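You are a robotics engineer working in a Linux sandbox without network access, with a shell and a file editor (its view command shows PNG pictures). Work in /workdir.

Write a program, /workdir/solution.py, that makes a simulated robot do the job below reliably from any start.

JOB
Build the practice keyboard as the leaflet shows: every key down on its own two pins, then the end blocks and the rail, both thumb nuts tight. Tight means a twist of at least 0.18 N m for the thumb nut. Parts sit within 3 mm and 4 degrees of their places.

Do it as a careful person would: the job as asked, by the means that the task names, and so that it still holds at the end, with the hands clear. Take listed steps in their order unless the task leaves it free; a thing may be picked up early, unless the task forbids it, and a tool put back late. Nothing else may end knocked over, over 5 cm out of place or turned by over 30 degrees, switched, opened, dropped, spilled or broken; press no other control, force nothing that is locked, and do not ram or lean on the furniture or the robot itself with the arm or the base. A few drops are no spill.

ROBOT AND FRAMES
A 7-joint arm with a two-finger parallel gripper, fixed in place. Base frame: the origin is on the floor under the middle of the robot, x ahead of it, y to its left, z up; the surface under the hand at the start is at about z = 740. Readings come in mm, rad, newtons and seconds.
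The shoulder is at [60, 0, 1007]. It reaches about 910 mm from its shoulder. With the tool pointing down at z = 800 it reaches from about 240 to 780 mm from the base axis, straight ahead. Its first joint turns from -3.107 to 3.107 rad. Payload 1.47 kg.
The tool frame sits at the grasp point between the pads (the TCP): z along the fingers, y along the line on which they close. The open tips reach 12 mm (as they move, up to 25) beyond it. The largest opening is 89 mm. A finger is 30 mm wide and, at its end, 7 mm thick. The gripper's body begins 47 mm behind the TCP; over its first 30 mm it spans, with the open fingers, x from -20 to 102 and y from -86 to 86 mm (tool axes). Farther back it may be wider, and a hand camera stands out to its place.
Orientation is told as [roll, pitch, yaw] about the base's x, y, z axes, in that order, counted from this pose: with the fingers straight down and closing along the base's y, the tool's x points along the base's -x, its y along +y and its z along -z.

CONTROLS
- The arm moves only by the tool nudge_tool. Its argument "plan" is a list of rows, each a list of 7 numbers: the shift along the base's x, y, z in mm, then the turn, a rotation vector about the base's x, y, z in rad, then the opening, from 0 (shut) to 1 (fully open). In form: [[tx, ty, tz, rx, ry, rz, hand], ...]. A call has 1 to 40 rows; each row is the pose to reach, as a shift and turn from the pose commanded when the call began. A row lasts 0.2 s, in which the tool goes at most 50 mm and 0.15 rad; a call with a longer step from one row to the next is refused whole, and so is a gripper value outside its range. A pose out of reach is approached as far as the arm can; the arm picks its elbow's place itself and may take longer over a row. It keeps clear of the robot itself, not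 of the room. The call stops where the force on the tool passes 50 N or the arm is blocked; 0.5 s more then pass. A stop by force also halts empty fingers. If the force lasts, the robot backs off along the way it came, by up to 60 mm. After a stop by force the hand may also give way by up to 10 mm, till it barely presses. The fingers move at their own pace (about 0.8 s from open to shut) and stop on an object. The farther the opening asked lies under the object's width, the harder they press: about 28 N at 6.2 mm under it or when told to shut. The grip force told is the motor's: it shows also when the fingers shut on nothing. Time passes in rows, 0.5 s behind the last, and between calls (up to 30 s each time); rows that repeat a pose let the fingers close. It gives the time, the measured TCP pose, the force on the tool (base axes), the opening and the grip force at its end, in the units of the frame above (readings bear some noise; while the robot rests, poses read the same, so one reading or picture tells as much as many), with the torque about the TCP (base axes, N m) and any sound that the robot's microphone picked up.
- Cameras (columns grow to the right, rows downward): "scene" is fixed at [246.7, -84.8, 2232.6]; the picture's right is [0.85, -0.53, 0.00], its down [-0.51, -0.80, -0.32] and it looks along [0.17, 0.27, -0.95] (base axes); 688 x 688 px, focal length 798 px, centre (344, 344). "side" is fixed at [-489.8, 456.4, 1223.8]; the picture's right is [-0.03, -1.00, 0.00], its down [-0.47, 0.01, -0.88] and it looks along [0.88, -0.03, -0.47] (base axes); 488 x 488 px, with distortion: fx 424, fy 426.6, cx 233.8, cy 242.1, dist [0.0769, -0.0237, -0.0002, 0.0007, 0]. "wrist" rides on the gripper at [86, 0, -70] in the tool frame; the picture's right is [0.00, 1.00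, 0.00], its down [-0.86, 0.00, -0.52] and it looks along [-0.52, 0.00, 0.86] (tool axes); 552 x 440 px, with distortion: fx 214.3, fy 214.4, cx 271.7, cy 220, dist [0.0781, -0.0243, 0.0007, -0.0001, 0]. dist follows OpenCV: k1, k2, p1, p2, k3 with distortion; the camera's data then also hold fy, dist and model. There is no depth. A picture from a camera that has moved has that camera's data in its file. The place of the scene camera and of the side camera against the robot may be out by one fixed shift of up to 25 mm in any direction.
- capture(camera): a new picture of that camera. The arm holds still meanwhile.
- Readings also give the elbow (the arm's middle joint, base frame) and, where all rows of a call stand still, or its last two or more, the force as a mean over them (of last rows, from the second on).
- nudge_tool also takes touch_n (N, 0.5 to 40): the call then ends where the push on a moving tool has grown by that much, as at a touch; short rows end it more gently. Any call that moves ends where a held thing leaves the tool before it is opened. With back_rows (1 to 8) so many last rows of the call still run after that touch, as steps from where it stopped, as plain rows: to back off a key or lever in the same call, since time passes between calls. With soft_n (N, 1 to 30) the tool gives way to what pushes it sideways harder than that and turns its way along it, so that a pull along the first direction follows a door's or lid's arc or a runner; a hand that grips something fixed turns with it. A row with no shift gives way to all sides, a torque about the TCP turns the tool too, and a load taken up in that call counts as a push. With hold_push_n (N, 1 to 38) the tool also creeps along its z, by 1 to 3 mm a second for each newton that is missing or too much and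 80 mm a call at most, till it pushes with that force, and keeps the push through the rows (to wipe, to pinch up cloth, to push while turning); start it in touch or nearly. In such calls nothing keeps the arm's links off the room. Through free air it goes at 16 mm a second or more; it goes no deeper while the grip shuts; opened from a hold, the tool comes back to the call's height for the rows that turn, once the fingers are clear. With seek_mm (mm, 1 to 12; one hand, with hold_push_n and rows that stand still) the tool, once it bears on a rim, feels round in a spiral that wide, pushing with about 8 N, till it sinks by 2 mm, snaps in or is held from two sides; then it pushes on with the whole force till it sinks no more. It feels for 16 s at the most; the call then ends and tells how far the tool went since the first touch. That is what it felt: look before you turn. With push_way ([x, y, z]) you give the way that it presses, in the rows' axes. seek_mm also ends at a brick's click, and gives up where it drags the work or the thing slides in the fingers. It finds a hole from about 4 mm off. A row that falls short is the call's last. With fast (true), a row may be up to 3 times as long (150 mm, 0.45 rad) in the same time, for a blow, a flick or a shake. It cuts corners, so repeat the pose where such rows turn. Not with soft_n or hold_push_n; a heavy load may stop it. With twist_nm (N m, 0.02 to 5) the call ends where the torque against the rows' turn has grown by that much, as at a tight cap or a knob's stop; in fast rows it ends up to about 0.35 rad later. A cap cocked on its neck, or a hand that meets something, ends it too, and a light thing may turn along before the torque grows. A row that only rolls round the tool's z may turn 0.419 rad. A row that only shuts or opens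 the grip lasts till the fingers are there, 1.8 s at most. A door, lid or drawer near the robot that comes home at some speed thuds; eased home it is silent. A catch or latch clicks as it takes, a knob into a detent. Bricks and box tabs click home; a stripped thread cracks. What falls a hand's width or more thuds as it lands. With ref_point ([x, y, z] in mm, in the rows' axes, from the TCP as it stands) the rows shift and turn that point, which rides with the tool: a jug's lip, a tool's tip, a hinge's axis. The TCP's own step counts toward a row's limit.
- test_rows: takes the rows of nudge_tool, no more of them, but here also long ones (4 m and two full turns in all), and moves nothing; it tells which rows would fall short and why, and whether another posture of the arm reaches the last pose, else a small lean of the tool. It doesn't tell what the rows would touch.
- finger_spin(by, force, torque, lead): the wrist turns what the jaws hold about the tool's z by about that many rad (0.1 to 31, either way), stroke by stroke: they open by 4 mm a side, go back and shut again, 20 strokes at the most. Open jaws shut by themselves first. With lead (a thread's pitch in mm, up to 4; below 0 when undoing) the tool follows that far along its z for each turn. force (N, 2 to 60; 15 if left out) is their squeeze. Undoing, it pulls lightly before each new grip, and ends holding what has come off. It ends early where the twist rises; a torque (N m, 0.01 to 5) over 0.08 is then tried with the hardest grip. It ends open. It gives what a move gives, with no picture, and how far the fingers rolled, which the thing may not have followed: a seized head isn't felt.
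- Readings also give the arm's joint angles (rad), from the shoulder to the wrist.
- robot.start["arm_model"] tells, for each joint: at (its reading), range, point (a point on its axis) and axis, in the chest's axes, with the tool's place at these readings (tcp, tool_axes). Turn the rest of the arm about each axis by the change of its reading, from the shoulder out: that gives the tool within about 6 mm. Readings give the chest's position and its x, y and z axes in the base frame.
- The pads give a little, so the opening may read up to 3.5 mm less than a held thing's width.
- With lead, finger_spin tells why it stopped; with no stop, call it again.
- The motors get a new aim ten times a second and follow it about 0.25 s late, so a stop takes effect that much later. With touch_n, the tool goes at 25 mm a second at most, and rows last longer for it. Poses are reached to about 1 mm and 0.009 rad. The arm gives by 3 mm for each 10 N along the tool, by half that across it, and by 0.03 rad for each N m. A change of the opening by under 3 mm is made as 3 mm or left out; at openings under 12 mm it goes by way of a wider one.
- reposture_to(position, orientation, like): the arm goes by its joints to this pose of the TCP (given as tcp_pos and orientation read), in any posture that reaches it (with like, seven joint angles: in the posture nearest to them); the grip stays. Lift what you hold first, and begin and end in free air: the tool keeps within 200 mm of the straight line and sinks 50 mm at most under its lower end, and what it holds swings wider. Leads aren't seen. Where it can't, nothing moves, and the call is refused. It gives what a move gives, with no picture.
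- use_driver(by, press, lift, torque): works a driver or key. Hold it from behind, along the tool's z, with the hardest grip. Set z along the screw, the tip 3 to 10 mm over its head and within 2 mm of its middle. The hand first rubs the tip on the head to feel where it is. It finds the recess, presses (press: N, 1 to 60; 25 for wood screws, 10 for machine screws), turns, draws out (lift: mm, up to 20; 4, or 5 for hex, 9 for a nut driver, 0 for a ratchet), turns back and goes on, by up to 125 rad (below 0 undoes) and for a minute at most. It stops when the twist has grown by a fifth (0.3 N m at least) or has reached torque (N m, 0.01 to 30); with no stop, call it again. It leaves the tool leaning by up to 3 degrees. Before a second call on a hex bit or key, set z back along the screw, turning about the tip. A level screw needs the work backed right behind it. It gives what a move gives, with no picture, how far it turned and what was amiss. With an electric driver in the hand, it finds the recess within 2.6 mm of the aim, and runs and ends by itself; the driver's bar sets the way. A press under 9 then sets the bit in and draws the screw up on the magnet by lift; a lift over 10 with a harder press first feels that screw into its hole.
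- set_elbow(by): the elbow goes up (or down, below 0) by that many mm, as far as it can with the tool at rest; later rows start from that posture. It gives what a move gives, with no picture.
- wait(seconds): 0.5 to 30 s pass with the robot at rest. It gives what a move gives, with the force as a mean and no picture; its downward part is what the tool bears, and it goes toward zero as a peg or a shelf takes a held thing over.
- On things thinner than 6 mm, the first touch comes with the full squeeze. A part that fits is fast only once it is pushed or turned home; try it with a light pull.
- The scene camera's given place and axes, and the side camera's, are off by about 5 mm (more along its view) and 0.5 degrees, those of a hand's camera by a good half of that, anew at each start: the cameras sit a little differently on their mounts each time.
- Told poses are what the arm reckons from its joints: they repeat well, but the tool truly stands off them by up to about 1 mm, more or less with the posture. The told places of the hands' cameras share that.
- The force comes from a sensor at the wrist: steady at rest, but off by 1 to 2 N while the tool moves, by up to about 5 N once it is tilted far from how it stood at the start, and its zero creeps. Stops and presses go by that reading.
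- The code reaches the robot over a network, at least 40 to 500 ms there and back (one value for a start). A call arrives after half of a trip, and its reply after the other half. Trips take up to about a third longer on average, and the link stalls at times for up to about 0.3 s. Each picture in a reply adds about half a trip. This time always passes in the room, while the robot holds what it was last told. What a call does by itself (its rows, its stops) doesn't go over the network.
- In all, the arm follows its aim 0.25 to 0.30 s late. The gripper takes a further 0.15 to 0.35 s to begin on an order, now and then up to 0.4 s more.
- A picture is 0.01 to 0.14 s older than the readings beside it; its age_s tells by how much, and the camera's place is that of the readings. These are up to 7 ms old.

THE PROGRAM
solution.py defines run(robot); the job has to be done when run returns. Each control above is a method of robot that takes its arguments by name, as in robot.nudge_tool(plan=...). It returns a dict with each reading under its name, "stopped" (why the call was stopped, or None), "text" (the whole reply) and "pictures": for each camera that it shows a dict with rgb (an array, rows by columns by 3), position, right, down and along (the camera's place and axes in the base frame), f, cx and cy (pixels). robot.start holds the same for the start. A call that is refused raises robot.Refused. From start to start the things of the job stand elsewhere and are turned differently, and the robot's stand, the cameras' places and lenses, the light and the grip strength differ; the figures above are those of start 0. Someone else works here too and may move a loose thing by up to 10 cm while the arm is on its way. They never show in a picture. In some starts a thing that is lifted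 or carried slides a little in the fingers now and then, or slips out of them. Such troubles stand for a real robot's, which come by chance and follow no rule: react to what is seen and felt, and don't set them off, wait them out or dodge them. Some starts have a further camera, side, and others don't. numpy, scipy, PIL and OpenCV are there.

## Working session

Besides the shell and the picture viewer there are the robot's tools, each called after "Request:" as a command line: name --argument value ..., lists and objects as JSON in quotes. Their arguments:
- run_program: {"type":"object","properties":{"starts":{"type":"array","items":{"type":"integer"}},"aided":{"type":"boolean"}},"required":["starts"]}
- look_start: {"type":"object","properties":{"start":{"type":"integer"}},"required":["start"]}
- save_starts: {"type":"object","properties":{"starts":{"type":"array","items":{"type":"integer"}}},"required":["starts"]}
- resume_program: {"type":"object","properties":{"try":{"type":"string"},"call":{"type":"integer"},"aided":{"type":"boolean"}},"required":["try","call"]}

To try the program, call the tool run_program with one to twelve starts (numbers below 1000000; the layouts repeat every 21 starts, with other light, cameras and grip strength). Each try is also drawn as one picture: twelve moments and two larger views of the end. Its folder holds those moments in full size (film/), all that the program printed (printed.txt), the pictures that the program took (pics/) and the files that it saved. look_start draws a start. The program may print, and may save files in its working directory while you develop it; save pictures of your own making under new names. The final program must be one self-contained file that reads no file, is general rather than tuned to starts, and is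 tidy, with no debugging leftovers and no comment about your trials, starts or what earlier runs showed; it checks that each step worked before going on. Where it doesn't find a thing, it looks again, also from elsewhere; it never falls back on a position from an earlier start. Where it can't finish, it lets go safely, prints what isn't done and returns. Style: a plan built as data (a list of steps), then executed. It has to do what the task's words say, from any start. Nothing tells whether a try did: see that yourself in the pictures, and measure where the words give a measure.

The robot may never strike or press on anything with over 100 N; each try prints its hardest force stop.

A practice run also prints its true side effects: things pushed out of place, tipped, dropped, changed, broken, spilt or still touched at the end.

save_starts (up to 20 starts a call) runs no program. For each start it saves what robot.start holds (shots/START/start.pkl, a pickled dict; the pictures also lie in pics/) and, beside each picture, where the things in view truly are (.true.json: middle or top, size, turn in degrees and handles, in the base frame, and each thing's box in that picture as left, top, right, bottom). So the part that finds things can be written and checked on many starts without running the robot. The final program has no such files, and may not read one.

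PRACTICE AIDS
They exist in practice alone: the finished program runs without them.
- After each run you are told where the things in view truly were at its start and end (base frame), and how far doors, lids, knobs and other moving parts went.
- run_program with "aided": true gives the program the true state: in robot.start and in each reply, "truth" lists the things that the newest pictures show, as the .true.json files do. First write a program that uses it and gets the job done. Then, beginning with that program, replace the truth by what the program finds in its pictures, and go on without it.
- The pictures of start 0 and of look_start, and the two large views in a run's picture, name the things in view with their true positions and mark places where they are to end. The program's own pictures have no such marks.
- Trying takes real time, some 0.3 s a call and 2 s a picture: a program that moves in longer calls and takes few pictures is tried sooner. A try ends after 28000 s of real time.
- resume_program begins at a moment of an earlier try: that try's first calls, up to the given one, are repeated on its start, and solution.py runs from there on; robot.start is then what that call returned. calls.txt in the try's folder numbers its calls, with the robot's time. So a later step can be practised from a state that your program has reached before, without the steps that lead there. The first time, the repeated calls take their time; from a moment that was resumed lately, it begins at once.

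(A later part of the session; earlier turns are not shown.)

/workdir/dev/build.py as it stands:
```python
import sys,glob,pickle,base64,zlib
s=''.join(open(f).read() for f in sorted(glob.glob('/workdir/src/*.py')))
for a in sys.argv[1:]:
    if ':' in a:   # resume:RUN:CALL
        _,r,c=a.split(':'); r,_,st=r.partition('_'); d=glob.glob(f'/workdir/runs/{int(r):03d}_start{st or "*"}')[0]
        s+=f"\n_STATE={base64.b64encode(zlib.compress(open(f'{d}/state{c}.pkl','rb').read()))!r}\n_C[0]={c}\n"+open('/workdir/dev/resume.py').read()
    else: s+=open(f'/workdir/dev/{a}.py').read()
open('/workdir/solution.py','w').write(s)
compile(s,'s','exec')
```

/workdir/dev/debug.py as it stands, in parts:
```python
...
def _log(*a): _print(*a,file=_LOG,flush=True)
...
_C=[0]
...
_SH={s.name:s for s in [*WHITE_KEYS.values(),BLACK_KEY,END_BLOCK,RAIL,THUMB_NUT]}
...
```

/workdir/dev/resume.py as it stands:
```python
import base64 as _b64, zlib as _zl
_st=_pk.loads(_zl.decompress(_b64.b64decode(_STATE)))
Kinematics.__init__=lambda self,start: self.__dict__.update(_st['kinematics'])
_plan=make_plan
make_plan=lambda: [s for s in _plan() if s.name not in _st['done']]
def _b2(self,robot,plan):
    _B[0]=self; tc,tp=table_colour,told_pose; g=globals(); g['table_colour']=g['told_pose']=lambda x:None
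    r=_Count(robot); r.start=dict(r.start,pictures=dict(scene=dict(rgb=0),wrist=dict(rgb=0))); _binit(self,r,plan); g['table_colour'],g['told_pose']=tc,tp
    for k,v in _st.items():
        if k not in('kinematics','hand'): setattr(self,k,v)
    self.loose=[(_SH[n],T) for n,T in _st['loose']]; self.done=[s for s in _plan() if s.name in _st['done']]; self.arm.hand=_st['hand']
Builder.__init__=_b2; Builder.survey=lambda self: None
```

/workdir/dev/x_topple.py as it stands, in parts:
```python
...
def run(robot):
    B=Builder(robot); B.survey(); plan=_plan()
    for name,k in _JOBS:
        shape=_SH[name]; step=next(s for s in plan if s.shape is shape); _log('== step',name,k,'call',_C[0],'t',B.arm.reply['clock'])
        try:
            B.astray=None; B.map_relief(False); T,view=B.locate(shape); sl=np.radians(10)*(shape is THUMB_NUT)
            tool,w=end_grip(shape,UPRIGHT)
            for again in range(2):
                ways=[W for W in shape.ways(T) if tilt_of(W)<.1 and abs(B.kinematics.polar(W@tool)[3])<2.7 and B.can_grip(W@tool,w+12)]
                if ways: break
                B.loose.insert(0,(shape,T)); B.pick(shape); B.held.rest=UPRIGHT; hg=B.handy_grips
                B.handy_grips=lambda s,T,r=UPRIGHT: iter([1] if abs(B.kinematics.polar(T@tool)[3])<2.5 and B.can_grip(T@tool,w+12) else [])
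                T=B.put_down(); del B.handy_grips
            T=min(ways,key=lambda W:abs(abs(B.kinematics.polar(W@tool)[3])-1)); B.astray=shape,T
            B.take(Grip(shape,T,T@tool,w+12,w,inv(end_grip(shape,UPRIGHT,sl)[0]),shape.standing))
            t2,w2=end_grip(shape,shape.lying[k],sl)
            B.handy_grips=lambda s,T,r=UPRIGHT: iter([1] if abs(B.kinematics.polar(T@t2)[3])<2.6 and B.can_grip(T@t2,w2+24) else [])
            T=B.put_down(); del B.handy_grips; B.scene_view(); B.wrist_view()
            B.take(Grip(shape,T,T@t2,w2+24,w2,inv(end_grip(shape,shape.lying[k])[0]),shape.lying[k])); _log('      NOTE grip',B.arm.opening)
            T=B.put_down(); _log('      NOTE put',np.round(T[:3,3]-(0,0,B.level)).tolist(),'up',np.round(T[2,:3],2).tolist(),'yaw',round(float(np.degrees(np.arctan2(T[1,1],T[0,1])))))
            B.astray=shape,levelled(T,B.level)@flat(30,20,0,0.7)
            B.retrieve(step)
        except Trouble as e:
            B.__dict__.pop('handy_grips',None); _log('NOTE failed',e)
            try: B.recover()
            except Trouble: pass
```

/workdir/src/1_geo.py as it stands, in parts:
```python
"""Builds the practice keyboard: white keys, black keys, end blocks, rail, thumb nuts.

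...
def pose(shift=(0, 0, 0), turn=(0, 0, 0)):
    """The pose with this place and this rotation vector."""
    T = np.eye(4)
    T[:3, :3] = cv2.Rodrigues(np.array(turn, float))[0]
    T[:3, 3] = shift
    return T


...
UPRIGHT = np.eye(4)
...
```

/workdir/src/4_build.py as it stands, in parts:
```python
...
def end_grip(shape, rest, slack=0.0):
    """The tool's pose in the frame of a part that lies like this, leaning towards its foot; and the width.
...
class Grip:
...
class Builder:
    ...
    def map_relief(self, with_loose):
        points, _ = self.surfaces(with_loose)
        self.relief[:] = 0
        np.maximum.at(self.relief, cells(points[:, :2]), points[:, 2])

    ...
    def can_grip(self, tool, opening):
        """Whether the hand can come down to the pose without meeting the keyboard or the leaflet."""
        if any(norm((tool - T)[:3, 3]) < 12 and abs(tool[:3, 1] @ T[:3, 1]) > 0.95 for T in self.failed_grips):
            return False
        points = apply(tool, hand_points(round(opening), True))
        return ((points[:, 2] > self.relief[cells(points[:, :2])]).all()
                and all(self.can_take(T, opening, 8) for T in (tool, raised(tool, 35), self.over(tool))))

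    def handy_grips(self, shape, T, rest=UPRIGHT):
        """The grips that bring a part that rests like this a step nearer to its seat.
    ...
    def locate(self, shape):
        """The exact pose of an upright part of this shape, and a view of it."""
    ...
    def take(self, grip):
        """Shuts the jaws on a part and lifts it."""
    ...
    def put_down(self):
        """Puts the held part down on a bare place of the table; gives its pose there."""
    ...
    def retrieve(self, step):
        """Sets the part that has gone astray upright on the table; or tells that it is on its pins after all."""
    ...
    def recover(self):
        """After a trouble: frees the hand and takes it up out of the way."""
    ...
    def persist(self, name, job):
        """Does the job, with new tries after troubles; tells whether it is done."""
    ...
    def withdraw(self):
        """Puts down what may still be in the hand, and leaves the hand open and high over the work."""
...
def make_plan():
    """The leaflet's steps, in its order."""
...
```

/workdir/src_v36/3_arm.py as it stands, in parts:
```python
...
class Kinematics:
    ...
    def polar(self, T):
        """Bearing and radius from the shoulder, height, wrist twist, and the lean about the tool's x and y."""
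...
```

```bash
cd /workdir; cat > dev/x_slide.py <<'E'

def run(robot):
    plan=make_plan(); B=Builder(robot,plan); B.persist('survey',B.survey)
    for name,off in (('C',42),('D',25),('high C',45),('E',0),('black key',25),('end block',35)):
        shape=_SH[name]; step=next(s for s in plan if s.shape is shape); _log('== step',name,off,'call',_C[0],'t',B.arm.reply['clock'])
        try:
            B.astray=None; B.map_relief(False); T,view=B.locate(shape)
            tool,w=end_grip(shape,UPRIGHT); real=pose((0,-shape.foot*off,0))@tool
            if not (abs(B.kinematics.polar(T@real)[3])<2.7 and B.can_grip(T@real,w+12)): _log('NOTE skip'); B.loose.insert(0,(shape,T)); continue
            B.astray=shape,T; B.map_relief(True)
            B.take(Grip(shape,T,T@real,w+12,w,inv(tool),shape.standing))
            c=_C[0]; T=B.put_down(); _log('NOTE stood after',_C[0]-c,'calls')
            for grip in islice(B.handy_grips(shape,T,shape.standing),1):
                B.take(grip); _log('NOTE grip',B.arm.opening); B.put_down()
            B.retrieve(step); _log('NOTE upright')
        except Trouble as e:
            _log('NOTE failed',e)
            try: B.recover(); B.astray and B.retrieve(step); _log('NOTE recovered')
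            except Trouble: pass
    B.withdraw()
E
python3 dev/build.py debug x_slide; mkdir -p src_v37; cp src/*.py src_v37/
```

```text
(no output)
```

Request:
run_program --starts '[304,17]' --aided true

```text
start 304: the program ran to its end; ended at 465 s after 188 calls; force stops 0; side effects: none; picture: runs/037_start304/film.png
truly, at the start (base frame, mm): key bed middle [403.0, 380.0, 776.0], turned -49.0 degrees; red dot piano key middle [-37.0, 714.0, 750.0], turned -8.0 degrees; orange dot piano key middle [615.0, 169.0, 750.0], turned 48.0 degrees; yellow dot piano key middle [491.0, 58.0, 750.0], turned 38.0 degrees; green dot piano key middle [333.0, 695.0, 750.0], turned -42.0 degrees; blue dot piano key middle [-20.0, 484.0, 750.0], turned -135.0 degrees; purple dot piano key middle [507.0, 118.0, 750.0], turned 46.0 degrees; pink dot piano key middle [230.0, 569.0, 750.0], turned 43.0 degrees; wide red dot piano key middle [695.0, 262.0, 750.0], turned 48.0 degrees; black piano key middle [90.0, 452.0, 755.0], turned 27.0 degrees; black piano key middle [176.0, 468.0, 755.0], turned 50.0 degrees; black piano key middle [372.0, 85.0, 755.0], turned 54.0 degrees; black piano key middle [639.0, 248.0, 755.0], turned 36.0 degrees; black piano key middle [525.0, 168.0, 755.0], turned 37.0 degrees; end block middle [183.0, 768.0, 755.0], turned -146.0 degrees; end block middle [751.0, 19.0, 755.0], turned 111.0 degrees
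truly, at the end (base frame, mm): key bed middle [403.0, 380.0, 776.0], turned -49.0 degrees; red dot piano key middle [-37.0, 714.0, 750.0], turned -8.0 degrees; orange dot piano key middle [685.0, 129.0, 750.0], turned 60.0 degrees; yellow dot piano key middle [707.0, -89.0, 750.0], turned 110.0 degrees; green dot piano key middle [333.0, 695.0, 750.0], turned -42.0 degrees; blue dot piano key middle [-20.0, 484.0, 750.0], turned -135.0 degrees; purple dot piano key middle [507.0, 118.0, 750.0], turned 46.0 degrees; pink dot piano key middle [230.0, 569.0, 750.0], turned 43.0 degrees; wide red dot piano key middle [695.0, 262.0, 750.0], turned 48.0 degrees; black piano key middle [90.0, 452.0, 755.0], turned 27.0 degrees; black piano key middle [136.0, 496.0, 755.0], turned -150.0 degrees; black piano key middle [372.0, 85.0, 755.0], turned 54.0 degrees; black piano key middle [639.0, 248.0, 755.0], turned 36.0 degrees; black piano key middle [525.0, 168.0, 755.0], turned 37.0 degrees; end block middle [183.0, 768.0, 755.0], turned -146.0 degrees; end block middle [751.0, 19.0, 755.0], turned 111.0 degrees

start 17: the program ran to its end; ended at 604 s after 246 calls; force stops 0; side effects: none; picture: runs/037_start17/film.png
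truly, at the start (base frame, mm): key bed middle [260.0, -421.0, 776.0], turned -132.0 degrees; red dot piano key middle [404.0, -165.0, 750.0], turned 135.0 degrees; orange dot piano key middle [83.0, -623.0, 750.0], turned -32.0 degrees; yellow dot piano key middle [-7.0, -489.0, 750.0], turned -48.0 degrees; green dot piano key middle [626.0, -368.0, 750.0], turned 122.0 degrees; blue dot piano key middle [460.0, -16.0, 750.0], turned 118.0 degrees; purple dot piano key middle [11.0, -538.0, 750.0], turned -47.0 degrees; pink dot piano key middle [452.0, -196.0, 750.0], turned 140.0 degrees; wide red dot piano key middle [153.0, -699.0, 750.0], turned -46.0 degrees; black piano key middle [331.0, -160.0, 755.0], turned -64.0 degrees; black piano key middle [470.0, -328.0, 755.0], turned 174.0 degrees; black piano key middle [-23.0, -443.0, 755.0], turned -41.0 degrees; black piano key middle [132.0, -660.0, 755.0], turned -50.0 degrees; black piano key middle [60.0, -553.0, 755.0], turned -42.0 degrees; end block middle [655.0, -101.0, 755.0], turned -8.0 degrees; end block middle [-82.0, -698.0, 755.0], turned -136.0 degrees
truly, at the end (base frame, mm): key bed middle [260.0, -421.0, 776.0], turned -132.0 degrees; red dot piano key middle [588.0, 3.0, 750.0], turned 140.0 degrees; orange dot piano key middle [584.0, -192.0, 750.0], turned 10.0 degrees; yellow dot piano key middle [76.0, -629.0, 750.0], turned -40.0 degrees; green dot piano key middle [626.0, -368.0, 750.0], turned 122.0 degrees; blue dot piano key middle [460.0, -16.0, 750.0], turned 118.0 degrees; purple dot piano key middle [11.0, -538.0, 750.0], turned -47.0 degrees; pink dot piano key middle [452.0, -196.0, 750.0], turned 140.0 degrees; wide red dot piano key middle [153.0, -699.0, 750.0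], turned -46.0 degrees; black piano key middle [331.0, -160.0, 755.0], turned -64.0 degrees; black piano key middle [470.0, -328.0, 755.0], turned 174.0 degrees; black piano key middle [-23.0, -443.0, 755.0], turned -41.0 degrees; black piano key middle [132.0, -660.0, 755.0], turned -50.0 degrees; black piano key middle [60.0, -553.0, 755.0], turned -42.0 degrees; end block middle [655.0, -101.0, 755.0], turned -8.0 degrees; end block middle [520.0, -288.0, 755.0], turned 180.0 degrees
```

```bash
cd /workdir; for s in 304 17; do grep -E "^== step|^NOTE|TROUBLE|found" runs/037_start$s/log.txt | cut -c1-110 | sed 's/^ *//' | tr '\n' ';' | sed 's/== step/\n/g'; echo; done
```

```text
 C 42 call 23 t 46.0;NOTE skip;
 D 25 call 25 t 55.0;NOTE stood after 14 calls;NOTE grip 12.5;NOTE found 22 D 1.92 [685.0, 130.0, 0.0] up [0.05, -0.0, 1.0] yaw 151 s 14;NOTE upright;
 high C 45 call 76 t 167.6;NOTE skip;
 E 0 call 78 t 186.0;NOTE stood after 8 calls;NOTE grip 12.8;NOTE found 34 E 1.84 [706.0, -85.0, 0.0] up [-0.03, -0.0, 1.0] yaw -160 s 14;NOTE upright;
 black key 25 call 130 t 307.1;NOTE stood after 14 calls;NOTE grip 12.2;NOTE found 46 black key 1.21 [137.0, 497.0, -0.0] up [-0.05, -0.0, 1.0] yaw -60 s 13;NOTE upright;
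 end block 35 call 181 t 436.4;NOTE skip;

 C 42 call 36 t 81.1;NOTE stood after 12 calls;NOTE grip 12.8;NOTE found 24 C 1.9 [593.0, -0.0, -0.0] up [-0.03, -0.0, 1.0] yaw -129 s 14;NOTE upright;
 D 25 call 88 t 193.1;NOTE stood after 14 calls;NOTE grip 12.4;NOTE found 36 D 1.86 [584.0, -193.0, 1.0] up [-0.0, -0.0, 1.0] yaw 101 s 14;NOTE upright;
 high C 45 call 143 t 331.8;NOTE skip;
 E 0 call 145 t 354.0;NOTE stood after 8 calls;NOTE grip 12.8;NOTE found 48 E 1.89 [81.0, -633.0, 0.0] up [0.07, -0.01, 1.0] yaw 51 s 14;NOTE upright;
 black key 25 call 191 t 455.4;NOTE skip;
 end block 35 call 193 t 478.4;NOTE stood after 12 calls;NOTE grip 30.0;NOTE found 62 end block 1.73 [520.0, -288.0, 1.0] up [0.03, -0.0, 1.0] yaw -90 s 14;NOTE upright;
```

```bash
cd /workdir; python3 dev/build.py; cp solution.py solution_v37.py; python3 dev/build.py debug
```

```text
(no output)
```

Request:
run_program --starts '[312,313,314,315,316,317,318,319,320,321,322,323]'

```text
start 312: the program ran to its end; ended at 1432 s after 586 calls; force stops 0; side effects: none; picture: runs/038_start312/film.png
truly, at the start (base frame, mm): key bed middle [475.0, 0.0, 776.0], turned -90.0 degrees; red dot piano key middle [398.0, 293.0, 750.0], turned -179.0 degrees; orange dot piano key middle [518.0, -279.0, 750.0], turned 9.0 degrees; yellow dot piano key middle [349.0, -289.0, 750.0], turned -7.0 degrees; green dot piano key middle [638.0, 318.0, 750.0], turned -8.0 degrees; blue dot piano key middle [269.0, 307.0, 750.0], turned -12.0 degrees; purple dot piano key middle [425.0, -276.0, 750.0], turned 8.0 degrees; pink dot piano key middle [449.0, 281.0, 750.0], turned -177.0 degrees; wide red dot piano key middle [591.0, -285.0, 750.0], turned -7.0 degrees; black piano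 key middle [346.0, 259.0, 755.0], turned 11.0 degrees; black piano key middle [562.0, 336.0, 755.0], turned 158.0 degrees; black piano key middle [281.0, -216.0, 755.0], turned -2.0 degrees; black piano key middle [590.0, -519.0, 755.0], turned -110.0 degrees; black piano key middle [501.0, -156.0, 755.0], turned -89.0 degrees; end block middle [469.0, 478.0, 755.0], turned 103.0 degrees; end block middle [520.0, -426.0, 755.0], turned -94.0 degrees
truly, at the end (base frame, mm): key bed middle [475.0, 0.0, 776.0], turned -90.0 degrees; red dot piano key middle [475.0, 83.0, 772.0], turned -90.0 degrees; orange dot piano key middle [475.0, 59.0, 772.0], turned -90.0 degrees; yellow dot piano key middle [475.0, 35.0, 772.0], turned -90.0 degrees; green dot piano key middle [475.0, 12.0, 772.0], turned -90.0 degrees; blue dot piano key middle [475.0, -12.0, 772.0], turned -90.0 degrees; purple dot piano key middle [475.0, -35.0, 772.0], turned -90.0 degrees; pink dot piano key middle [475.0, -59.0, 772.0], turned -90.0 degrees; wide red dot piano key middle [475.0, -82.0, 772.0], turned -90.0 degrees; black piano key middle [502.0, 44.0, 777.0], turned -90.0 degrees; black piano key middle [501.0, -24.0, 777.0], turned -90.0 degrees; black piano key middle [502.0, 3.0, 777.0], turned -90.0 degrees; black piano key middle [501.0, -50.0, 777.0], turned -91.0 degrees; black piano key middle [501.0, 73.0, 777.0], turned -90.0 degrees; end block middle [474.0, -111.0, 770.0], turned -90.0 degrees; end block middle [475.0, 110.0, 770.0], turned -90.0 degrees

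start 313: the program ran to its end; ended at 1514 s after 577 calls; force stops 0; side effects: none; picture: runs/038_start313/film.png
truly, at the start (base frame, mm): key bed middle [418.0, 401.0, 776.0], turned -49.0 degrees; red dot piano key middle [164.0, 524.0, 750.0], turned -142.0 degrees; orange dot piano key middle [623.0, 234.0, 750.0], turned 45.0 degrees; yellow dot piano key middle [492.0, 81.0, 750.0], turned -144.0 degrees; green dot piano key middle [304.0, 658.0, 750.0], turned 118.0 degrees; blue dot piano key middle [81.0, 484.0, 750.0], turned 34.0 degrees; purple dot piano key middle [576.0, 116.0, 750.0], turned 50.0 degrees; pink dot piano key middle [248.0, 762.0, 750.0], turned -55.0 degrees; wide red dot piano key middle [693.0, 288.0, 750.0], turned 73.0 degrees; black piano key middle [-44.0, 620.0, 755.0], turned -99.0 degrees; black piano key middle [195.0, 575.0, 755.0], turned -145.0 degrees; black piano key middle [420.0, 70.0, 755.0], turned 51.0 degrees; black piano key middle [767.0, 149.0, 755.0], turned -37.0 degrees; black piano key middle [589.0, 196.0, 755.0], turned 35.0 degrees; end block middle [118.0, 813.0, 755.0], turned -44.0 degrees; end block middle [720.0, -10.0, 755.0], turned 116.0 degrees
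truly, at the end (base frame, mm): key bed middle [418.0, 401.0, 776.0], turned -49.0 degrees; red dot piano key middle [365.0, 463.0, 772.0], turned -49.0 degrees; orange dot piano key middle [380.0, 445.0, 772.0], turned -49.0 degrees; yellow dot piano key middle [396.0, 428.0, 772.0], turned -49.0 degrees; green dot piano key middle [411.0, 410.0, 772.0], turned -49.0 degrees; blue dot piano key middle [426.0, 392.0, 772.0], turned -49.0 degrees; purple dot piano key middle [441.0, 374.0, 772.0], turned -49.0 degrees; pink dot piano key middle [457.0, 357.0, 772.0], turned -49.0 degrees; wide red dot piano key middle [473.0, 339.0, 772.0], turned -49.0 degrees; black piano key middle [472.0, 380.0, 777.0], turned -49.0 degrees; black piano key middle [409.0, 452.0, 777.0], turned -49.0 degrees; black piano key middle [436.0, 421.0, 777.0], turned -49.0 degrees; black piano key middle [454.0, 400.0, 777.0], turned -49.0 degrees; black piano key middle [391.0, 473.0, 777.0], turned -49.0 degrees; end block middle [491.0, 318.0, 770.0], turned -49.0 degrees; end block middle [346.0, 483.0, 770.0], turned -49.0 degrees

start 314: the program ran to its end; ended at 1484 s after 595 calls; force stops 0; side effects: none; picture: runs/038_start314/film.png
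truly, at the start (base frame, mm): key bed middle [398.0, -322.0, 776.0], turned -139.0 degrees; red dot piano key middle [633.0, 76.0, 750.0], turned 115.0 degrees; orange dot piano key middle [243.0, -545.0, 750.0], turned -48.0 degrees; yellow dot piano key middle [6.0, -562.0, 750.0], turned 127.0 degrees; green dot piano key middle [866.0, -126.0, 750.0], turned 74.0 degrees; blue dot piano key middle [459.0, -37.0, 750.0], turned 135.0 degrees; purple dot piano key middle [203.0, -493.0, 750.0], turned 143.0 degrees; pink dot piano key middle [614.0, -108.0, 750.0], turned 126.0 degrees; wide red dot piano key middle [417.0, -545.0, 750.0], turned 125.0 degrees; black piano key middle [785.0, -238.0, 755.0], turned -72.0 degrees; black piano key middle [639.0, -241.0, 755.0], turned 152.0 degrees; black piano key middle [28.0, -438.0, 755.0], turned 147.0 degrees; black piano key middle [308.0, -566.0, 755.0], turned -47.0 degrees; black piano key middle [126.0, -302.0, 755.0], turned 136.0 degrees; end block middle [768.0, 33.0, 755.0], turned 131.0 degrees; end block middle [102.0, -726.0, 755.0], turned -94.0 degrees
truly, at the end (base frame, mm): key bed middle [398.0, -322.0, 776.0], turned -139.0 degrees; red dot piano key middle [461.0, -269.0, 772.0], turned -140.0 degrees; orange dot piano key middle [443.0, -284.0, 772.0], turned -140.0 degrees; yellow dot piano key middle [425.0, -300.0, 772.0], turned -140.0 degrees; green dot piano key middle [407.0, -315.0, 772.0], turned -140.0 degrees; blue dot piano key middle [389.0, -330.0, 772.0], turned -140.0 degrees; purple dot piano key middle [371.0, -345.0, 772.0], turned -140.0 degrees; pink dot piano key middle [354.0, -361.0, 772.0], turned -139.0 degrees; wide red dot piano key middle [335.0, -376.0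, 772.0], turned -140.0 degrees; black piano key middle [377.0, -375.0, 777.0], turned -139.0 degrees; black piano key middle [471.0, -295.0, 777.0], turned -139.0 degrees; black piano key middle [397.0, -358.0, 777.0], turned -140.0 degrees; black piano key middle [449.0, -313.0, 777.0], turned -139.0 degrees; black piano key middle [418.0, -341.0, 777.0], turned -140.0 degrees; end block middle [482.0, -251.0, 770.0], turned -139.0 degrees; end block middle [314.0, -394.0, 770.0], turned -139.0 degrees

start 315: the program ran to its end; ended at 1579 s after 654 calls; force stops 0; side effects: none; picture: runs/038_start315/film.png
truly, at the start (base frame, mm): key bed middle [494.0, 298.0, 776.0], turned 48.0 degrees; red dot piano key middle [349.0, 390.0, 750.0], turned 140.0 degrees; orange dot piano key middle [648.0, 130.0, 750.0], turned 47.0 degrees; yellow dot piano key middle [552.0, 26.0, 750.0], turned 39.0 degrees; green dot piano key middle [396.0, 664.0, 750.0], turned -164.0 degrees; blue dot piano key middle [122.0, 333.0, 750.0], turned -133.0 degrees; purple dot piano key middle [619.0, 56.0, 750.0], turned 37.0 degrees; pink dot piano key middle [202.0, 469.0, 750.0], turned -112.0 degrees; wide red dot piano key middle [736.0, 213.0, 750.0], turned 57.0 degrees; black piano key middle [37.0, 533.0, 755.0], turned -9.0 degrees; black piano key middle [331.0, 517.0, 755.0], turned -165.0 degrees; black piano key middle [486.0, -26.0, 755.0], turned 29.0 degrees; black piano key middle [669.0, 181.0, 755.0], turned 40.0 degrees; black piano key middle [865.0, -12.0, 755.0], turned -180.0 degrees; end block middle [237.0, 735.0, 755.0], turned 113.0 degrees; end block middle [805.0, 95.0, 755.0], turned -45.0 degrees
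truly, at the end (base frame, mm): key bed middle [493.0, 298.0, 776.0], turned 47.0 degrees; red dot piano key middle [437.0, 238.0, 772.0], turned 47.0 degrees; orange dot piano key middle [453.0, 255.0, 772.0], turned 47.0 degrees; yellow dot piano key middle [469.0, 272.0, 772.0], turned 47.0 degrees; green dot piano key middle [485.0, 290.0, 772.0], turned 47.0 degrees; blue dot piano key middle [501.0, 307.0, 772.0], turned 47.0 degrees; purple dot piano key middle [517.0, 324.0, 772.0], turned 47.0 degrees; pink dot piano key middle [533.0, 341.0, 772.0], turned 47.0 degrees; wide red dot piano key middle [549.0, 359.0, 772.0], turned 47.0 degrees; black piano key middle [507.0, 353.0, 777.0], turned 47.0 degrees; black piano key middle [443.0, 284.0, 777.0], turned 47.0 degrees; black piano key middle [471.0, 313.0, 777.0], turned 47.0 degrees; black piano key middle [424.0, 262.0, 777.0], turned 48.0 degrees; black piano key middle [490.0, 333.0, 777.0], turned 47.0 degrees; end block middle [568.0, 379.0, 770.0], turned 47.0 degrees; end block middle [419.0, 217.0, 770.0], turned 47.0 degrees

start 316: the program ran to its end; ended at 1704 s after 734 calls; force stops 0; side effects: none; picture: runs/038_start316/film.png
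truly, at the start (base frame, mm): key bed middle [570.0, -8.0, 776.0], turned -92.0 degrees; red dot piano key middle [452.0, 286.0, 750.0], turned 14.0 degrees; orange dot piano key middle [589.0, -314.0, 750.0], turned 2.0 degrees; yellow dot piano key middle [442.0, -275.0, 750.0], turned -12.0 degrees; green dot piano key middle [719.0, 244.0, 750.0], turned -176.0 degrees; blue dot piano key middle [372.0, 338.0, 750.0], turned -1.0 degrees; purple dot piano key middle [460.0, -431.0, 750.0], turned 106.0 degrees; pink dot piano key middle [573.0, 269.0, 750.0], turned -157.0 degrees; wide red dot piano key middle [725.0, -259.0, 750.0], turned -5.0 degrees; black piano key middle [558.0, 534.0, 755.0], turned -106.0 degrees; black piano key middle [719.0, 45.0, 755.0], turned 164.0 degrees; black piano key middle [372.0, -260.0, 755.0], turned -165.0 degrees; black piano key middle [659.0, -251.0, 755.0], turned -11.0 degrees; black piano key middle [540.0, -251.0, 755.0], turned 6.0 degrees; end block middle [520.0, 450.0, 755.0], turned -101.0 degrees; end block middle [672.0, -491.0, 755.0], turned 116.0 degrees
truly, at the end (base frame, mm): key bed middle [569.0, -8.0, 776.0], turned -93.0 degrees; red dot piano key middle [574.0, 74.0, 772.0], turned -93.0 degrees; orange dot piano key middle [573.0, 51.0, 772.0], turned -93.0 degrees; yellow dot piano key middle [572.0, 27.0, 772.0], turned -93.0 degrees; green dot piano key middle [570.0, 3.0, 772.0], turned -93.0 degrees; blue dot piano key middle [569.0, -20.0, 772.0], turned -93.0 degrees; purple dot piano key middle [568.0, -43.0, 772.0], turned -93.0 degrees; pink dot piano key middle [567.0, -66.0, 772.0], turned -93.0 degrees; wide red dot piano key middle [565.0, -90.0, 772.0], turned -93.0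 degrees; black piano key middle [594.0, -60.0, 777.0], turned -93.0 degrees; black piano key middle [599.0, 63.0, 777.0], turned -93.0 degrees; black piano key middle [595.0, -33.0, 777.0], turned -93.0 degrees; black piano key middle [596.0, -6.0, 777.0], turned -93.0 degrees; black piano key middle [598.0, 35.0, 777.0], turned -92.0 degrees; end block middle [575.0, 102.0, 770.0], turned -93.0 degrees; end block middle [565.0, -118.0, 770.0], turned -93.0 degrees

start 317: the program ran to its end; ended at 1762 s after 687 calls; force stops 0; side effects: none; picture: runs/038_start317/film.png
truly, at the start (base frame, mm): key bed middle [536.0, 87.0, 776.0], turned -86.0 degrees; red dot piano key middle [472.0, 382.0, 750.0], turned -171.0 degrees; orange dot piano key middle [590.0, -166.0, 750.0], turned 0.0 degrees; yellow dot piano key middle [456.0, -165.0, 750.0], turned 2.0 degrees; green dot piano key middle [514.0, 544.0, 750.0], turned 89.0 degrees; blue dot piano key middle [379.0, 308.0, 750.0], turned 2.0 degrees; purple dot piano key middle [501.0, -196.0, 750.0], turned 1.0 degrees; pink dot piano key middle [557.0, 408.0, 750.0], turned 171.0 degrees; wide red dot piano key middle [736.0, -203.0, 750.0], turned 93.0 degrees; black piano key middle [518.0, 252.0, 755.0], turned -90.0 degrees; black piano key middle [712.0, 303.0, 755.0], turned 168.0 degrees; black piano key middle [392.0, -320.0, 755.0], turned -158.0 degrees; black piano key middle [730.0, -47.0, 755.0], turned 0.0 degrees; black piano key middle [543.0, -139.0, 755.0], turned -4.0 degrees; end block middle [739.0, 545.0, 755.0], turned -111.0 degrees; end block middle [675.0, -412.0, 755.0], turned -87.0 degrees
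truly, at the end (base frame, mm): key bed middle [536.0, 87.0, 776.0], turned -86.0 degrees; red dot piano key middle [530.0, 169.0, 772.0], turned -86.0 degrees; orange dot piano key middle [532.0, 145.0, 772.0], turned -86.0 degrees; yellow dot piano key middle [534.0, 122.0, 772.0], turned -86.0 degrees; green dot piano key middle [535.0, 98.0, 772.0], turned -86.0 degrees; blue dot piano key middle [537.0, 75.0, 772.0], turned -86.0 degrees; purple dot piano key middle [538.0, 52.0, 772.0], turned -86.0 degrees; pink dot piano key middle [540.0, 28.0, 772.0], turned -86.0 degrees; wide red dot piano key middle [542.0, 5.0, 772.0], turned -86.0 degrees; black piano key middle [557.0, 161.0, 777.0], turned -86.0 degrees; black piano key middle [564.0, 65.0, 777.0], turned -86.0 degrees; black piano key middle [566.0, 38.0, 777.0], turned -86.0 degrees; black piano key middle [561.0, 92.0, 777.0], turned -86.0 degrees; black piano key middle [559.0, 133.0, 777.0], turned -86.0 degrees; end block middle [528.0, 196.0, 770.0], turned -86.0 degrees; end block middle [544.0, -23.0, 770.0], turned -86.0 degrees

start 318: the program ran to its end; ended at 1451 s after 577 calls; force stops 0; side effects: none; picture: runs/038_start318/film.png
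truly, at the start (base frame, mm): key bed middle [428.0, 345.0, 776.0], turned -52.0 degrees; red dot piano key middle [142.0, 491.0, 750.0], turned -135.0 degrees; orange dot piano key middle [611.0, 148.0, 750.0], turned 51.0 degrees; yellow dot piano key middle [519.0, 27.0, 750.0], turned 55.0 degrees; green dot piano key middle [258.0, 696.0, 750.0], turned 141.0 degrees; blue dot piano key middle [70.0, 384.0, 750.0], turned -140.0 degrees; purple dot piano key middle [547.0, 87.0, 750.0], turned 49.0 degrees; pink dot piano key middle [195.0, 521.0, 750.0], turned -134.0 degrees; wide red dot piano key middle [709.0, 239.0, 750.0], turned 40.0 degrees; black piano key middle [120.0, 442.0, 755.0], turned -125.0 degrees; black piano key middle [342.0, 582.0, 755.0], turned 62.0 degrees; black piano key middle [429.0, 13.0, 755.0], turned 45.0 degrees; black piano key middle [649.0, 203.0, 755.0], turned 61.0 degrees; black piano key middle [554.0, 143.0, 755.0], turned 45.0 degrees; end block middle [84.0, 706.0, 755.0], turned -161.0 degrees; end block middle [731.0, -30.0, 755.0], turned -154.0 degrees
truly, at the end (base frame, mm): key bed middle [428.0, 345.0, 776.0], turned -53.0 degrees; red dot piano key middle [378.0, 411.0, 772.0], turned -53.0 degrees; orange dot piano key middle [392.0, 392.0, 772.0], turned -53.0 degrees; yellow dot piano key middle [407.0, 374.0, 772.0], turned -53.0 degrees; green dot piano key middle [421.0, 355.0, 772.0], turned -53.0 degrees; blue dot piano key middle [435.0, 336.0, 772.0], turned -53.0 degrees; purple dot piano key middle [449.0, 317.0, 772.0], turned -53.0 degrees; pink dot piano key middle [464.0, 299.0, 772.0], turned -53.0 degrees; wide red dot piano key middle [478.0, 280.0, 772.0], turned -53.0 degrees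; black piano key middle [463.0, 342.0, 777.0], turned -53.0 degrees; black piano key middle [422.0, 397.0, 777.0], turned -53.0 degrees; black piano key middle [479.0, 321.0, 777.0], turned -53.0 degrees; black piano key middle [446.0, 364.0, 777.0], turned -53.0 degrees; black piano key middle [405.0, 419.0, 777.0], turned -53.0 degrees; end block middle [494.0, 258.0, 770.0], turned -53.0 degrees; end block middle [361.0, 433.0, 770.0], turned -53.0 degrees

start 319: the program ran to its end; ended at 1601 s after 705 calls; force stops 0; side effects: none; picture: runs/038_start319/film.png
truly, at the start (base frame, mm): key bed middle [407.0, 407.0, 776.0], turned -45.0 degrees; red dot piano key middle [178.0, 538.0, 750.0], turned -147.0 degrees; orange dot piano key middle [735.0, 217.0, 750.0], turned -49.0 degrees; yellow dot piano key middle [393.0, 204.0, 750.0], turned 42.0 degrees; green dot piano key middle [131.0, 455.0, 750.0], turned -122.0 degrees; blue dot piano key middle [46.0, 431.0, 750.0], turned 50.0 degrees; purple dot piano key middle [556.0, 148.0, 750.0], turned 53.0 degrees; pink dot piano key middle [254.0, 618.0, 750.0], turned 38.0 degrees; wide red dot piano key middle [524.0, 519.0, 750.0], turned -132.0 degrees; black piano key middle [179.0, 732.0, 755.0], turned 121.0 degrees; black piano key middle [315.0, 726.0, 755.0], turned -52.0 degrees; black piano key middle [238.0, 235.0, 755.0], turned 45.0 degrees; black piano key middle [684.0, 284.0, 755.0], turned 124.0 degrees; black piano key middle [568.0, 232.0, 755.0], turned 37.0 degrees; end block middle [90.0, 805.0, 755.0], turned -14.0 degrees; end block middle [813.0, 192.0, 755.0], turned -55.0 degrees
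truly, at the end (base frame, mm): key bed middle [407.0, 406.0, 776.0], turned -45.0 degrees; red dot piano key middle [349.0, 465.0, 772.0], turned -45.0 degrees; orange dot piano key middle [365.0, 448.0, 772.0], turned -45.0 degrees; yellow dot piano key middle [382.0, 432.0, 772.0], turned -45.0 degrees; green dot piano key middle [399.0, 415.0, 772.0], turned -45.0 degrees; blue dot piano key middle [415.0, 398.0, 772.0], turned -45.0 degrees; purple dot piano key middle [431.0, 382.0, 772.0], turned -46.0 degrees; pink dot piano key middle [448.0, 365.0, 772.0], turned -45.0 degrees; wide red dot piano key middle [465.0, 348.0, 772.0], turned -45.0 degrees; black piano key middle [461.0, 389.0, 777.0], turned -45.0 degrees; black piano key middle [442.0, 408.0, 777.0], turned -45.0 degrees; black piano key middle [394.0, 457.0, 777.0], turned -45.0 degrees; black piano key middle [423.0, 427.0, 777.0], turned -45.0 degrees; black piano key middle [374.0, 477.0, 777.0], turned -45.0 degrees; end block middle [484.0, 328.0, 770.0], turned -45.0 degrees; end block middle [329.0, 485.0, 770.0], turned -45.0 degrees

start 320: the program ran to its end; ended at 1325 s after 580 calls; force stops 0; side effects: none; picture: runs/038_start320/film.png
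truly, at the start (base frame, mm): key bed middle [500.0, 115.0, 776.0], turned -97.0 degrees; red dot piano key middle [404.0, 415.0, 750.0], turned 177.0 degrees; orange dot piano key middle [518.0, -178.0, 750.0], turned -3.0 degrees; yellow dot piano key middle [371.0, -209.0, 750.0], turned -13.0 degrees; green dot piano key middle [642.0, 440.0, 750.0], turned -84.0 degrees; blue dot piano key middle [292.0, 376.0, 750.0], turned 0.0 degrees; purple dot piano key middle [273.0, -189.0, 750.0], turned 163.0 degrees; pink dot piano key middle [470.0, 376.0, 750.0], turned 178.0 degrees; wide red dot piano key middle [651.0, -281.0, 750.0], turned -177.0 degrees; black piano key middle [345.0, 345.0, 755.0], turned -169.0 degrees; black piano key middle [517.0, 355.0, 755.0], turned -176.0 degrees; black piano key middle [345.0, -59.0, 755.0], turned -95.0 degrees; black piano key middle [664.0, -53.0, 755.0], turned 176.0 degrees; black piano key middle [445.0, -152.0, 755.0], turned -3.0 degrees; end block middle [567.0, 610.0, 755.0], turned -123.0 degrees; end block middle [522.0, -399.0, 755.0], turned 138.0 degrees
truly, at the end (base frame, mm): key bed middle [500.0, 114.0, 776.0], turned -97.0 degrees; red dot piano key middle [511.0, 196.0, 772.0], turned -98.0 degrees; orange dot piano key middle [508.0, 172.0, 772.0], turned -98.0 degrees; yellow dot piano key middle [505.0, 149.0, 772.0], turned -98.0 degrees; green dot piano key middle [502.0, 126.0, 772.0], turned -98.0 degrees; blue dot piano key middle [498.0, 102.0, 772.0], turned -98.0 degrees; purple dot piano key middle [495.0, 79.0, 772.0], turned -98.0 degrees; pink dot piano key middle [493.0, 56.0, 772.0], turned -97.0 degrees; wide red dot piano key middle [490.0, 32.0, 772.0], turned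 -98.0 degrees; black piano key middle [520.0, 61.0, 777.0], turned -98.0 degrees; black piano key middle [526.0, 114.0, 777.0], turned -97.0 degrees; black piano key middle [536.0, 183.0, 777.0], turned -98.0 degrees; black piano key middle [532.0, 155.0, 777.0], turned -97.0 degrees; black piano key middle [523.0, 87.0, 777.0], turned -97.0 degrees; end block middle [514.0, 223.0, 770.0], turned -97.0 degrees; end block middle [485.0, 5.0, 770.0], turned -97.0 degrees

start 321: the program ran to its end; ended at 1810 s after 703 calls; force stops 0; side effects: none; picture: runs/038_start321/film.png
truly, at the start (base frame, mm): key bed middle [413.0, 438.0, 776.0], turned -45.0 degrees; red dot piano key middle [208.0, 588.0, 750.0], turned -157.0 degrees; orange dot piano key middle [589.0, 271.0, 750.0], turned 44.0 degrees; yellow dot piano key middle [283.0, 225.0, 750.0], turned 51.0 degrees; green dot piano key middle [246.0, 682.0, 750.0], turned -135.0 degrees; blue dot piano key middle [20.0, 535.0, 750.0], turned 26.0 degrees; purple dot piano key middle [762.0, 35.0, 750.0], turned -99.0 degrees; pink dot piano key middle [77.0, 695.0, 750.0], turned 139.0 degrees; wide red dot piano key middle [680.0, 300.0, 750.0], turned 43.0 degrees; black piano key middle [132.0, 441.0, 755.0], turned 152.0 degrees; black piano key middle [294.0, 759.0, 755.0], turned -135.0 degrees; black piano key middle [478.0, 89.0, 755.0], turned 49.0 degrees; black piano key middle [562.0, 216.0, 755.0], turned 64.0 degrees; black piano key middle [487.0, 199.0, 755.0], turned 58.0 degrees; end block middle [3.0, 739.0, 755.0], turned -41.0 degrees; end block middle [873.0, 166.0, 755.0], turned -154.0 degrees
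truly, at the end (base frame, mm): key bed middle [412.0, 438.0, 776.0], turned -45.0 degrees; red dot piano key middle [354.0, 496.0, 772.0], turned -45.0 degrees; orange dot piano key middle [371.0, 480.0, 772.0], turned -45.0 degrees; yellow dot piano key middle [388.0, 463.0, 772.0], turned -45.0 degrees; green dot piano key middle [404.0, 446.0, 772.0], turned -45.0 degrees; blue dot piano key middle [421.0, 430.0, 772.0], turned -45.0 degrees; purple dot piano key middle [437.0, 413.0, 772.0], turned -45.0 degrees; pink dot piano key middle [454.0, 397.0, 772.0], turned -45.0 degrees; wide red dot piano key middle [470.0, 380.0, 772.0], turned -45.0 degrees; black piano key middle [428.0, 459.0, 777.0], turned -45.0 degrees; black piano key middle [448.0, 440.0, 777.0], turned -45.0 degrees; black piano key middle [466.0, 421.0, 777.0], turned -45.0 degrees; black piano key middle [399.0, 488.0, 777.0], turned -45.0 degrees; black piano key middle [379.0, 509.0, 777.0], turned -45.0 degrees; end block middle [335.0, 516.0, 770.0], turned -45.0 degrees; end block middle [491.0, 360.0, 770.0], turned -45.0 degrees

start 322: the program ran to its end; ended at 1705 s after 704 calls; force stops 0; side effects: none; picture: runs/038_start322/film.png
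truly, at the start (base frame, mm): key bed middle [460.0, 56.0, 776.0], turned -87.0 degrees; red dot piano key middle [395.0, 332.0, 750.0], turned 178.0 degrees; orange dot piano key middle [495.0, -223.0, 750.0], turned -1.0 degrees; yellow dot piano key middle [333.0, -233.0, 750.0], turned 1.0 degrees; green dot piano key middle [679.0, 326.0, 750.0], turned -103.0 degrees; blue dot piano key middle [279.0, 392.0, 750.0], turned -177.0 degrees; purple dot piano key middle [399.0, -197.0, 750.0], turned 6.0 degrees; pink dot piano key middle [473.0, 304.0, 750.0], turned 163.0 degrees; wide red dot piano key middle [561.0, -372.0, 750.0], turned -97.0 degrees; black piano key middle [354.0, 279.0, 755.0], turned 175.0 degrees; black piano key middle [630.0, 204.0, 755.0], turned -177.0 degrees; black piano key middle [261.0, -233.0, 755.0], turned 0.0 degrees; black piano key middle [627.0, -118.0, 755.0], turned -29.0 degrees; black piano key middle [451.0, -201.0, 755.0], turned -5.0 degrees; end block middle [478.0, 530.0, 755.0], turned -129.0 degrees; end block middle [602.0, -470.0, 755.0], turned 116.0 degrees
truly, at the end (base frame, mm): key bed middle [459.0, 57.0, 776.0], turned -87.0 degrees; red dot piano key middle [454.0, 139.0, 772.0], turned -87.0 degrees; orange dot piano key middle [456.0, 115.0, 772.0], turned -87.0 degrees; yellow dot piano key middle [457.0, 92.0, 772.0], turned -87.0 degrees; green dot piano key middle [459.0, 68.0, 772.0], turned -87.0 degrees; blue dot piano key middle [460.0, 45.0, 772.0], turned -87.0 degrees; purple dot piano key middle [461.0, 21.0, 772.0], turned -87.0 degrees; pink dot piano key middle [463.0, -2.0, 772.0], turned -87.0 degrees; wide red dot piano key middle [463.0, -25.0, 772.0], turned -87.0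 degrees; black piano key middle [486.0, 61.0, 777.0], turned -87.0 degrees; black piano key middle [482.0, 131.0, 777.0], turned -87.0 degrees; black piano key middle [488.0, 7.0, 777.0], turned -87.0 degrees; black piano key middle [483.0, 102.0, 777.0], turned -87.0 degrees; black piano key middle [487.0, 34.0, 777.0], turned -87.0 degrees; end block middle [453.0, 167.0, 770.0], turned -87.0 degrees; end block middle [465.0, -53.0, 770.0], turned -87.0 degrees

start 323: the program ran to its end; ended at 1490 s after 649 calls; force stops 0; side effects: none; picture: runs/038_start323/film.png
truly, at the start (base frame, mm): key bed middle [524.0, 135.0, 776.0], turned -90.0 degrees; red dot piano key middle [465.0, 640.0, 750.0], turned 177.0 degrees; orange dot piano key middle [550.0, -104.0, 750.0], turned 150.0 degrees; yellow dot piano key middle [384.0, -132.0, 750.0], turned 4.0 degrees; green dot piano key middle [628.0, 427.0, 750.0], turned 179.0 degrees; blue dot piano key middle [367.0, 444.0, 750.0], turned 176.0 degrees; purple dot piano key middle [293.0, -112.0, 750.0], turned 179.0 degrees; pink dot piano key middle [300.0, 391.0, 750.0], turned 1.0 degrees; wide red dot piano key middle [646.0, -120.0, 750.0], turned 0.0 degrees; black piano key middle [685.0, 350.0, 755.0], turned -175.0 degrees; black piano key middle [457.0, 473.0, 755.0], turned -132.0 degrees; black piano key middle [337.0, -92.0, 755.0], turned -2.0 degrees; black piano key middle [706.0, -257.0, 755.0], turned -160.0 degrees; black piano key middle [583.0, -304.0, 755.0], turned 63.0 degrees; end block middle [617.0, 651.0, 755.0], turned -9.0 degrees; end block middle [447.0, -273.0, 755.0], turned -9.0 degrees
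truly, at the end (base frame, mm): key bed middle [524.0, 134.0, 776.0], turned -90.0 degrees; red dot piano key middle [524.0, 216.0, 772.0], turned -90.0 degrees; orange dot piano key middle [524.0, 193.0, 772.0], turned -90.0 degrees; yellow dot piano key middle [524.0, 169.0, 772.0], turned -90.0 degrees; green dot piano key middle [524.0, 146.0, 772.0], turned -90.0 degrees; blue dot piano key middle [524.0, 123.0, 772.0], turned -90.0 degrees; purple dot piano key middle [524.0, 99.0, 772.0], turned -90.0 degrees; pink dot piano key middle [524.0, 76.0, 772.0], turned -90.0 degrees; wide red dot piano key middle [524.0, 52.0, 772.0], turned -90.0 degrees; black piano key middle [550.0, 207.0, 777.0], turned -90.0 degrees; black piano key middle [551.0, 138.0, 777.0], turned -90.0 degrees; black piano key middle [549.0, 179.0, 777.0], turned -90.0 degrees; black piano key middle [551.0, 111.0, 777.0], turned -90.0 degrees; black piano key middle [551.0, 84.0, 777.0], turned -90.0 degrees; end block middle [523.0, 24.0, 770.0], turned -89.0 degrees; end block middle [524.0, 245.0, 770.0], turned -90.0 degrees
```

```bash
cd /workdir && python3 dev/short.py 38 | cut -c1-330
```

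```text
038_start312 | The keyboard is built. | seats 18 1.6 0.58 -0.9 0.1 | retries 3 | nuts 18 15 3.8T 0.0T 18 15 3.7T 0.0T
     C@29: DROP, f17=0.52
     left end block@418: DROP, f124=1.95
038_start313 | The keyboard is built. | seats 18 1.69 0.58 -1.0 0.3 | retries 2 | nuts 18 15 3.1T 0.0T 19 15 3.1T 0.0T
038_start314 | The keyboard is built. | seats 18 1.21 0.72 -0.5 0.5 | retries 0 | nuts 19 15 3.1T 0.0T 19 15 2.5T 0.0T
     survey: stock18
038_start315 | The keyboard is built. | seats 18 1.63 0.68 -1.1 0.1 | retries 7 | nuts 18 15 4.3T 0.0T 19 15 2.5T 0.0T
     right thumb nut@577: k5
038_start316 | The keyboard is built. | seats 18 1.08 0.67 -0.7 0.4 | retries 2 | nuts 19 15 3.5T 3.4T 18 15 3.5T 0.0T
     survey: stock18
     A sharp@362: DROP, f107=2.04, f114=2.1, f124=1.16
     right end block@524: DROP, f158=1.71, DROP, f165=1.95
038_start317 | The keyboard is built. | seats 18 1.24 0.55 -0.5 0.5 | retries 1 | nuts 19 15 3.1T 0.0T 19 15 2.5T 0.0T
     survey: stock17
     F@111: DROP, f40=1.74
     right end block@476: DROP, f138=1.91, f142=2.01, DROP, f146=2.02, f156=1.91
038_start318 | The keyboard is built. | seats 18 1.3 0.64 -0.9 0.3 | retries 2 | nuts 18 15 3.8T 0.0T 19 15 3.1T 0.0T
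038_start319 | The keyboard is built. | seats 18 1.33 0.6 -0.7 0.5 | retries 1 | nuts 18 15 3.8T 0.0T 19 15 2.5T 0.0T
     G@128: DROP, f49=2.04
     F sharp@327: DROP, f98=2.05, f108=1.18
038_start320 | The keyboard is built. | seats 18 1.58 0.62 -0.8 0.4 | retries 1 | nuts 19 15 6.3T 0.0T 19 15 3.1T 0.0T
     E@81: it is no longer where it was seen
038_start321 | The keyboard is built. | seats 18 1.56 0.7 -0.8 0.1 | retries 1 | nuts 18 15 3.8T 0.0T 18 15 3.1T 3.3T
     F@104: DROP, f37=2.15, f47=1.69
     D sharp@332: DROP, f95=1.18
     right end block@535: refused, it has slipped out of the fingers, f152=1.93
038_start322 | The keyboard is built. | seats 18 1.38 0.61 -0.9 0.2 | retries 7 | nuts 18 15 3.8T 3.1T 18 15 3.2T 0.0T
     E@86: the fingers met something on their way down
     F@123: DROP, f41=2.16, f48=2.13, f58=1.87
     A@264: DROP, f79=2.0
     right thumb nut@641: k5
038_start323 | The keyboard is built. | seats 18 1.03 0.68 -0.5 0.3 | retries 1 | nuts 19 15 3.1T 0.0T 19 15 3.2T 0.0T
     survey: stock18
     high C@252: it is no longer where it was seen
     F sharp@369: DROP, f109=1.07
```

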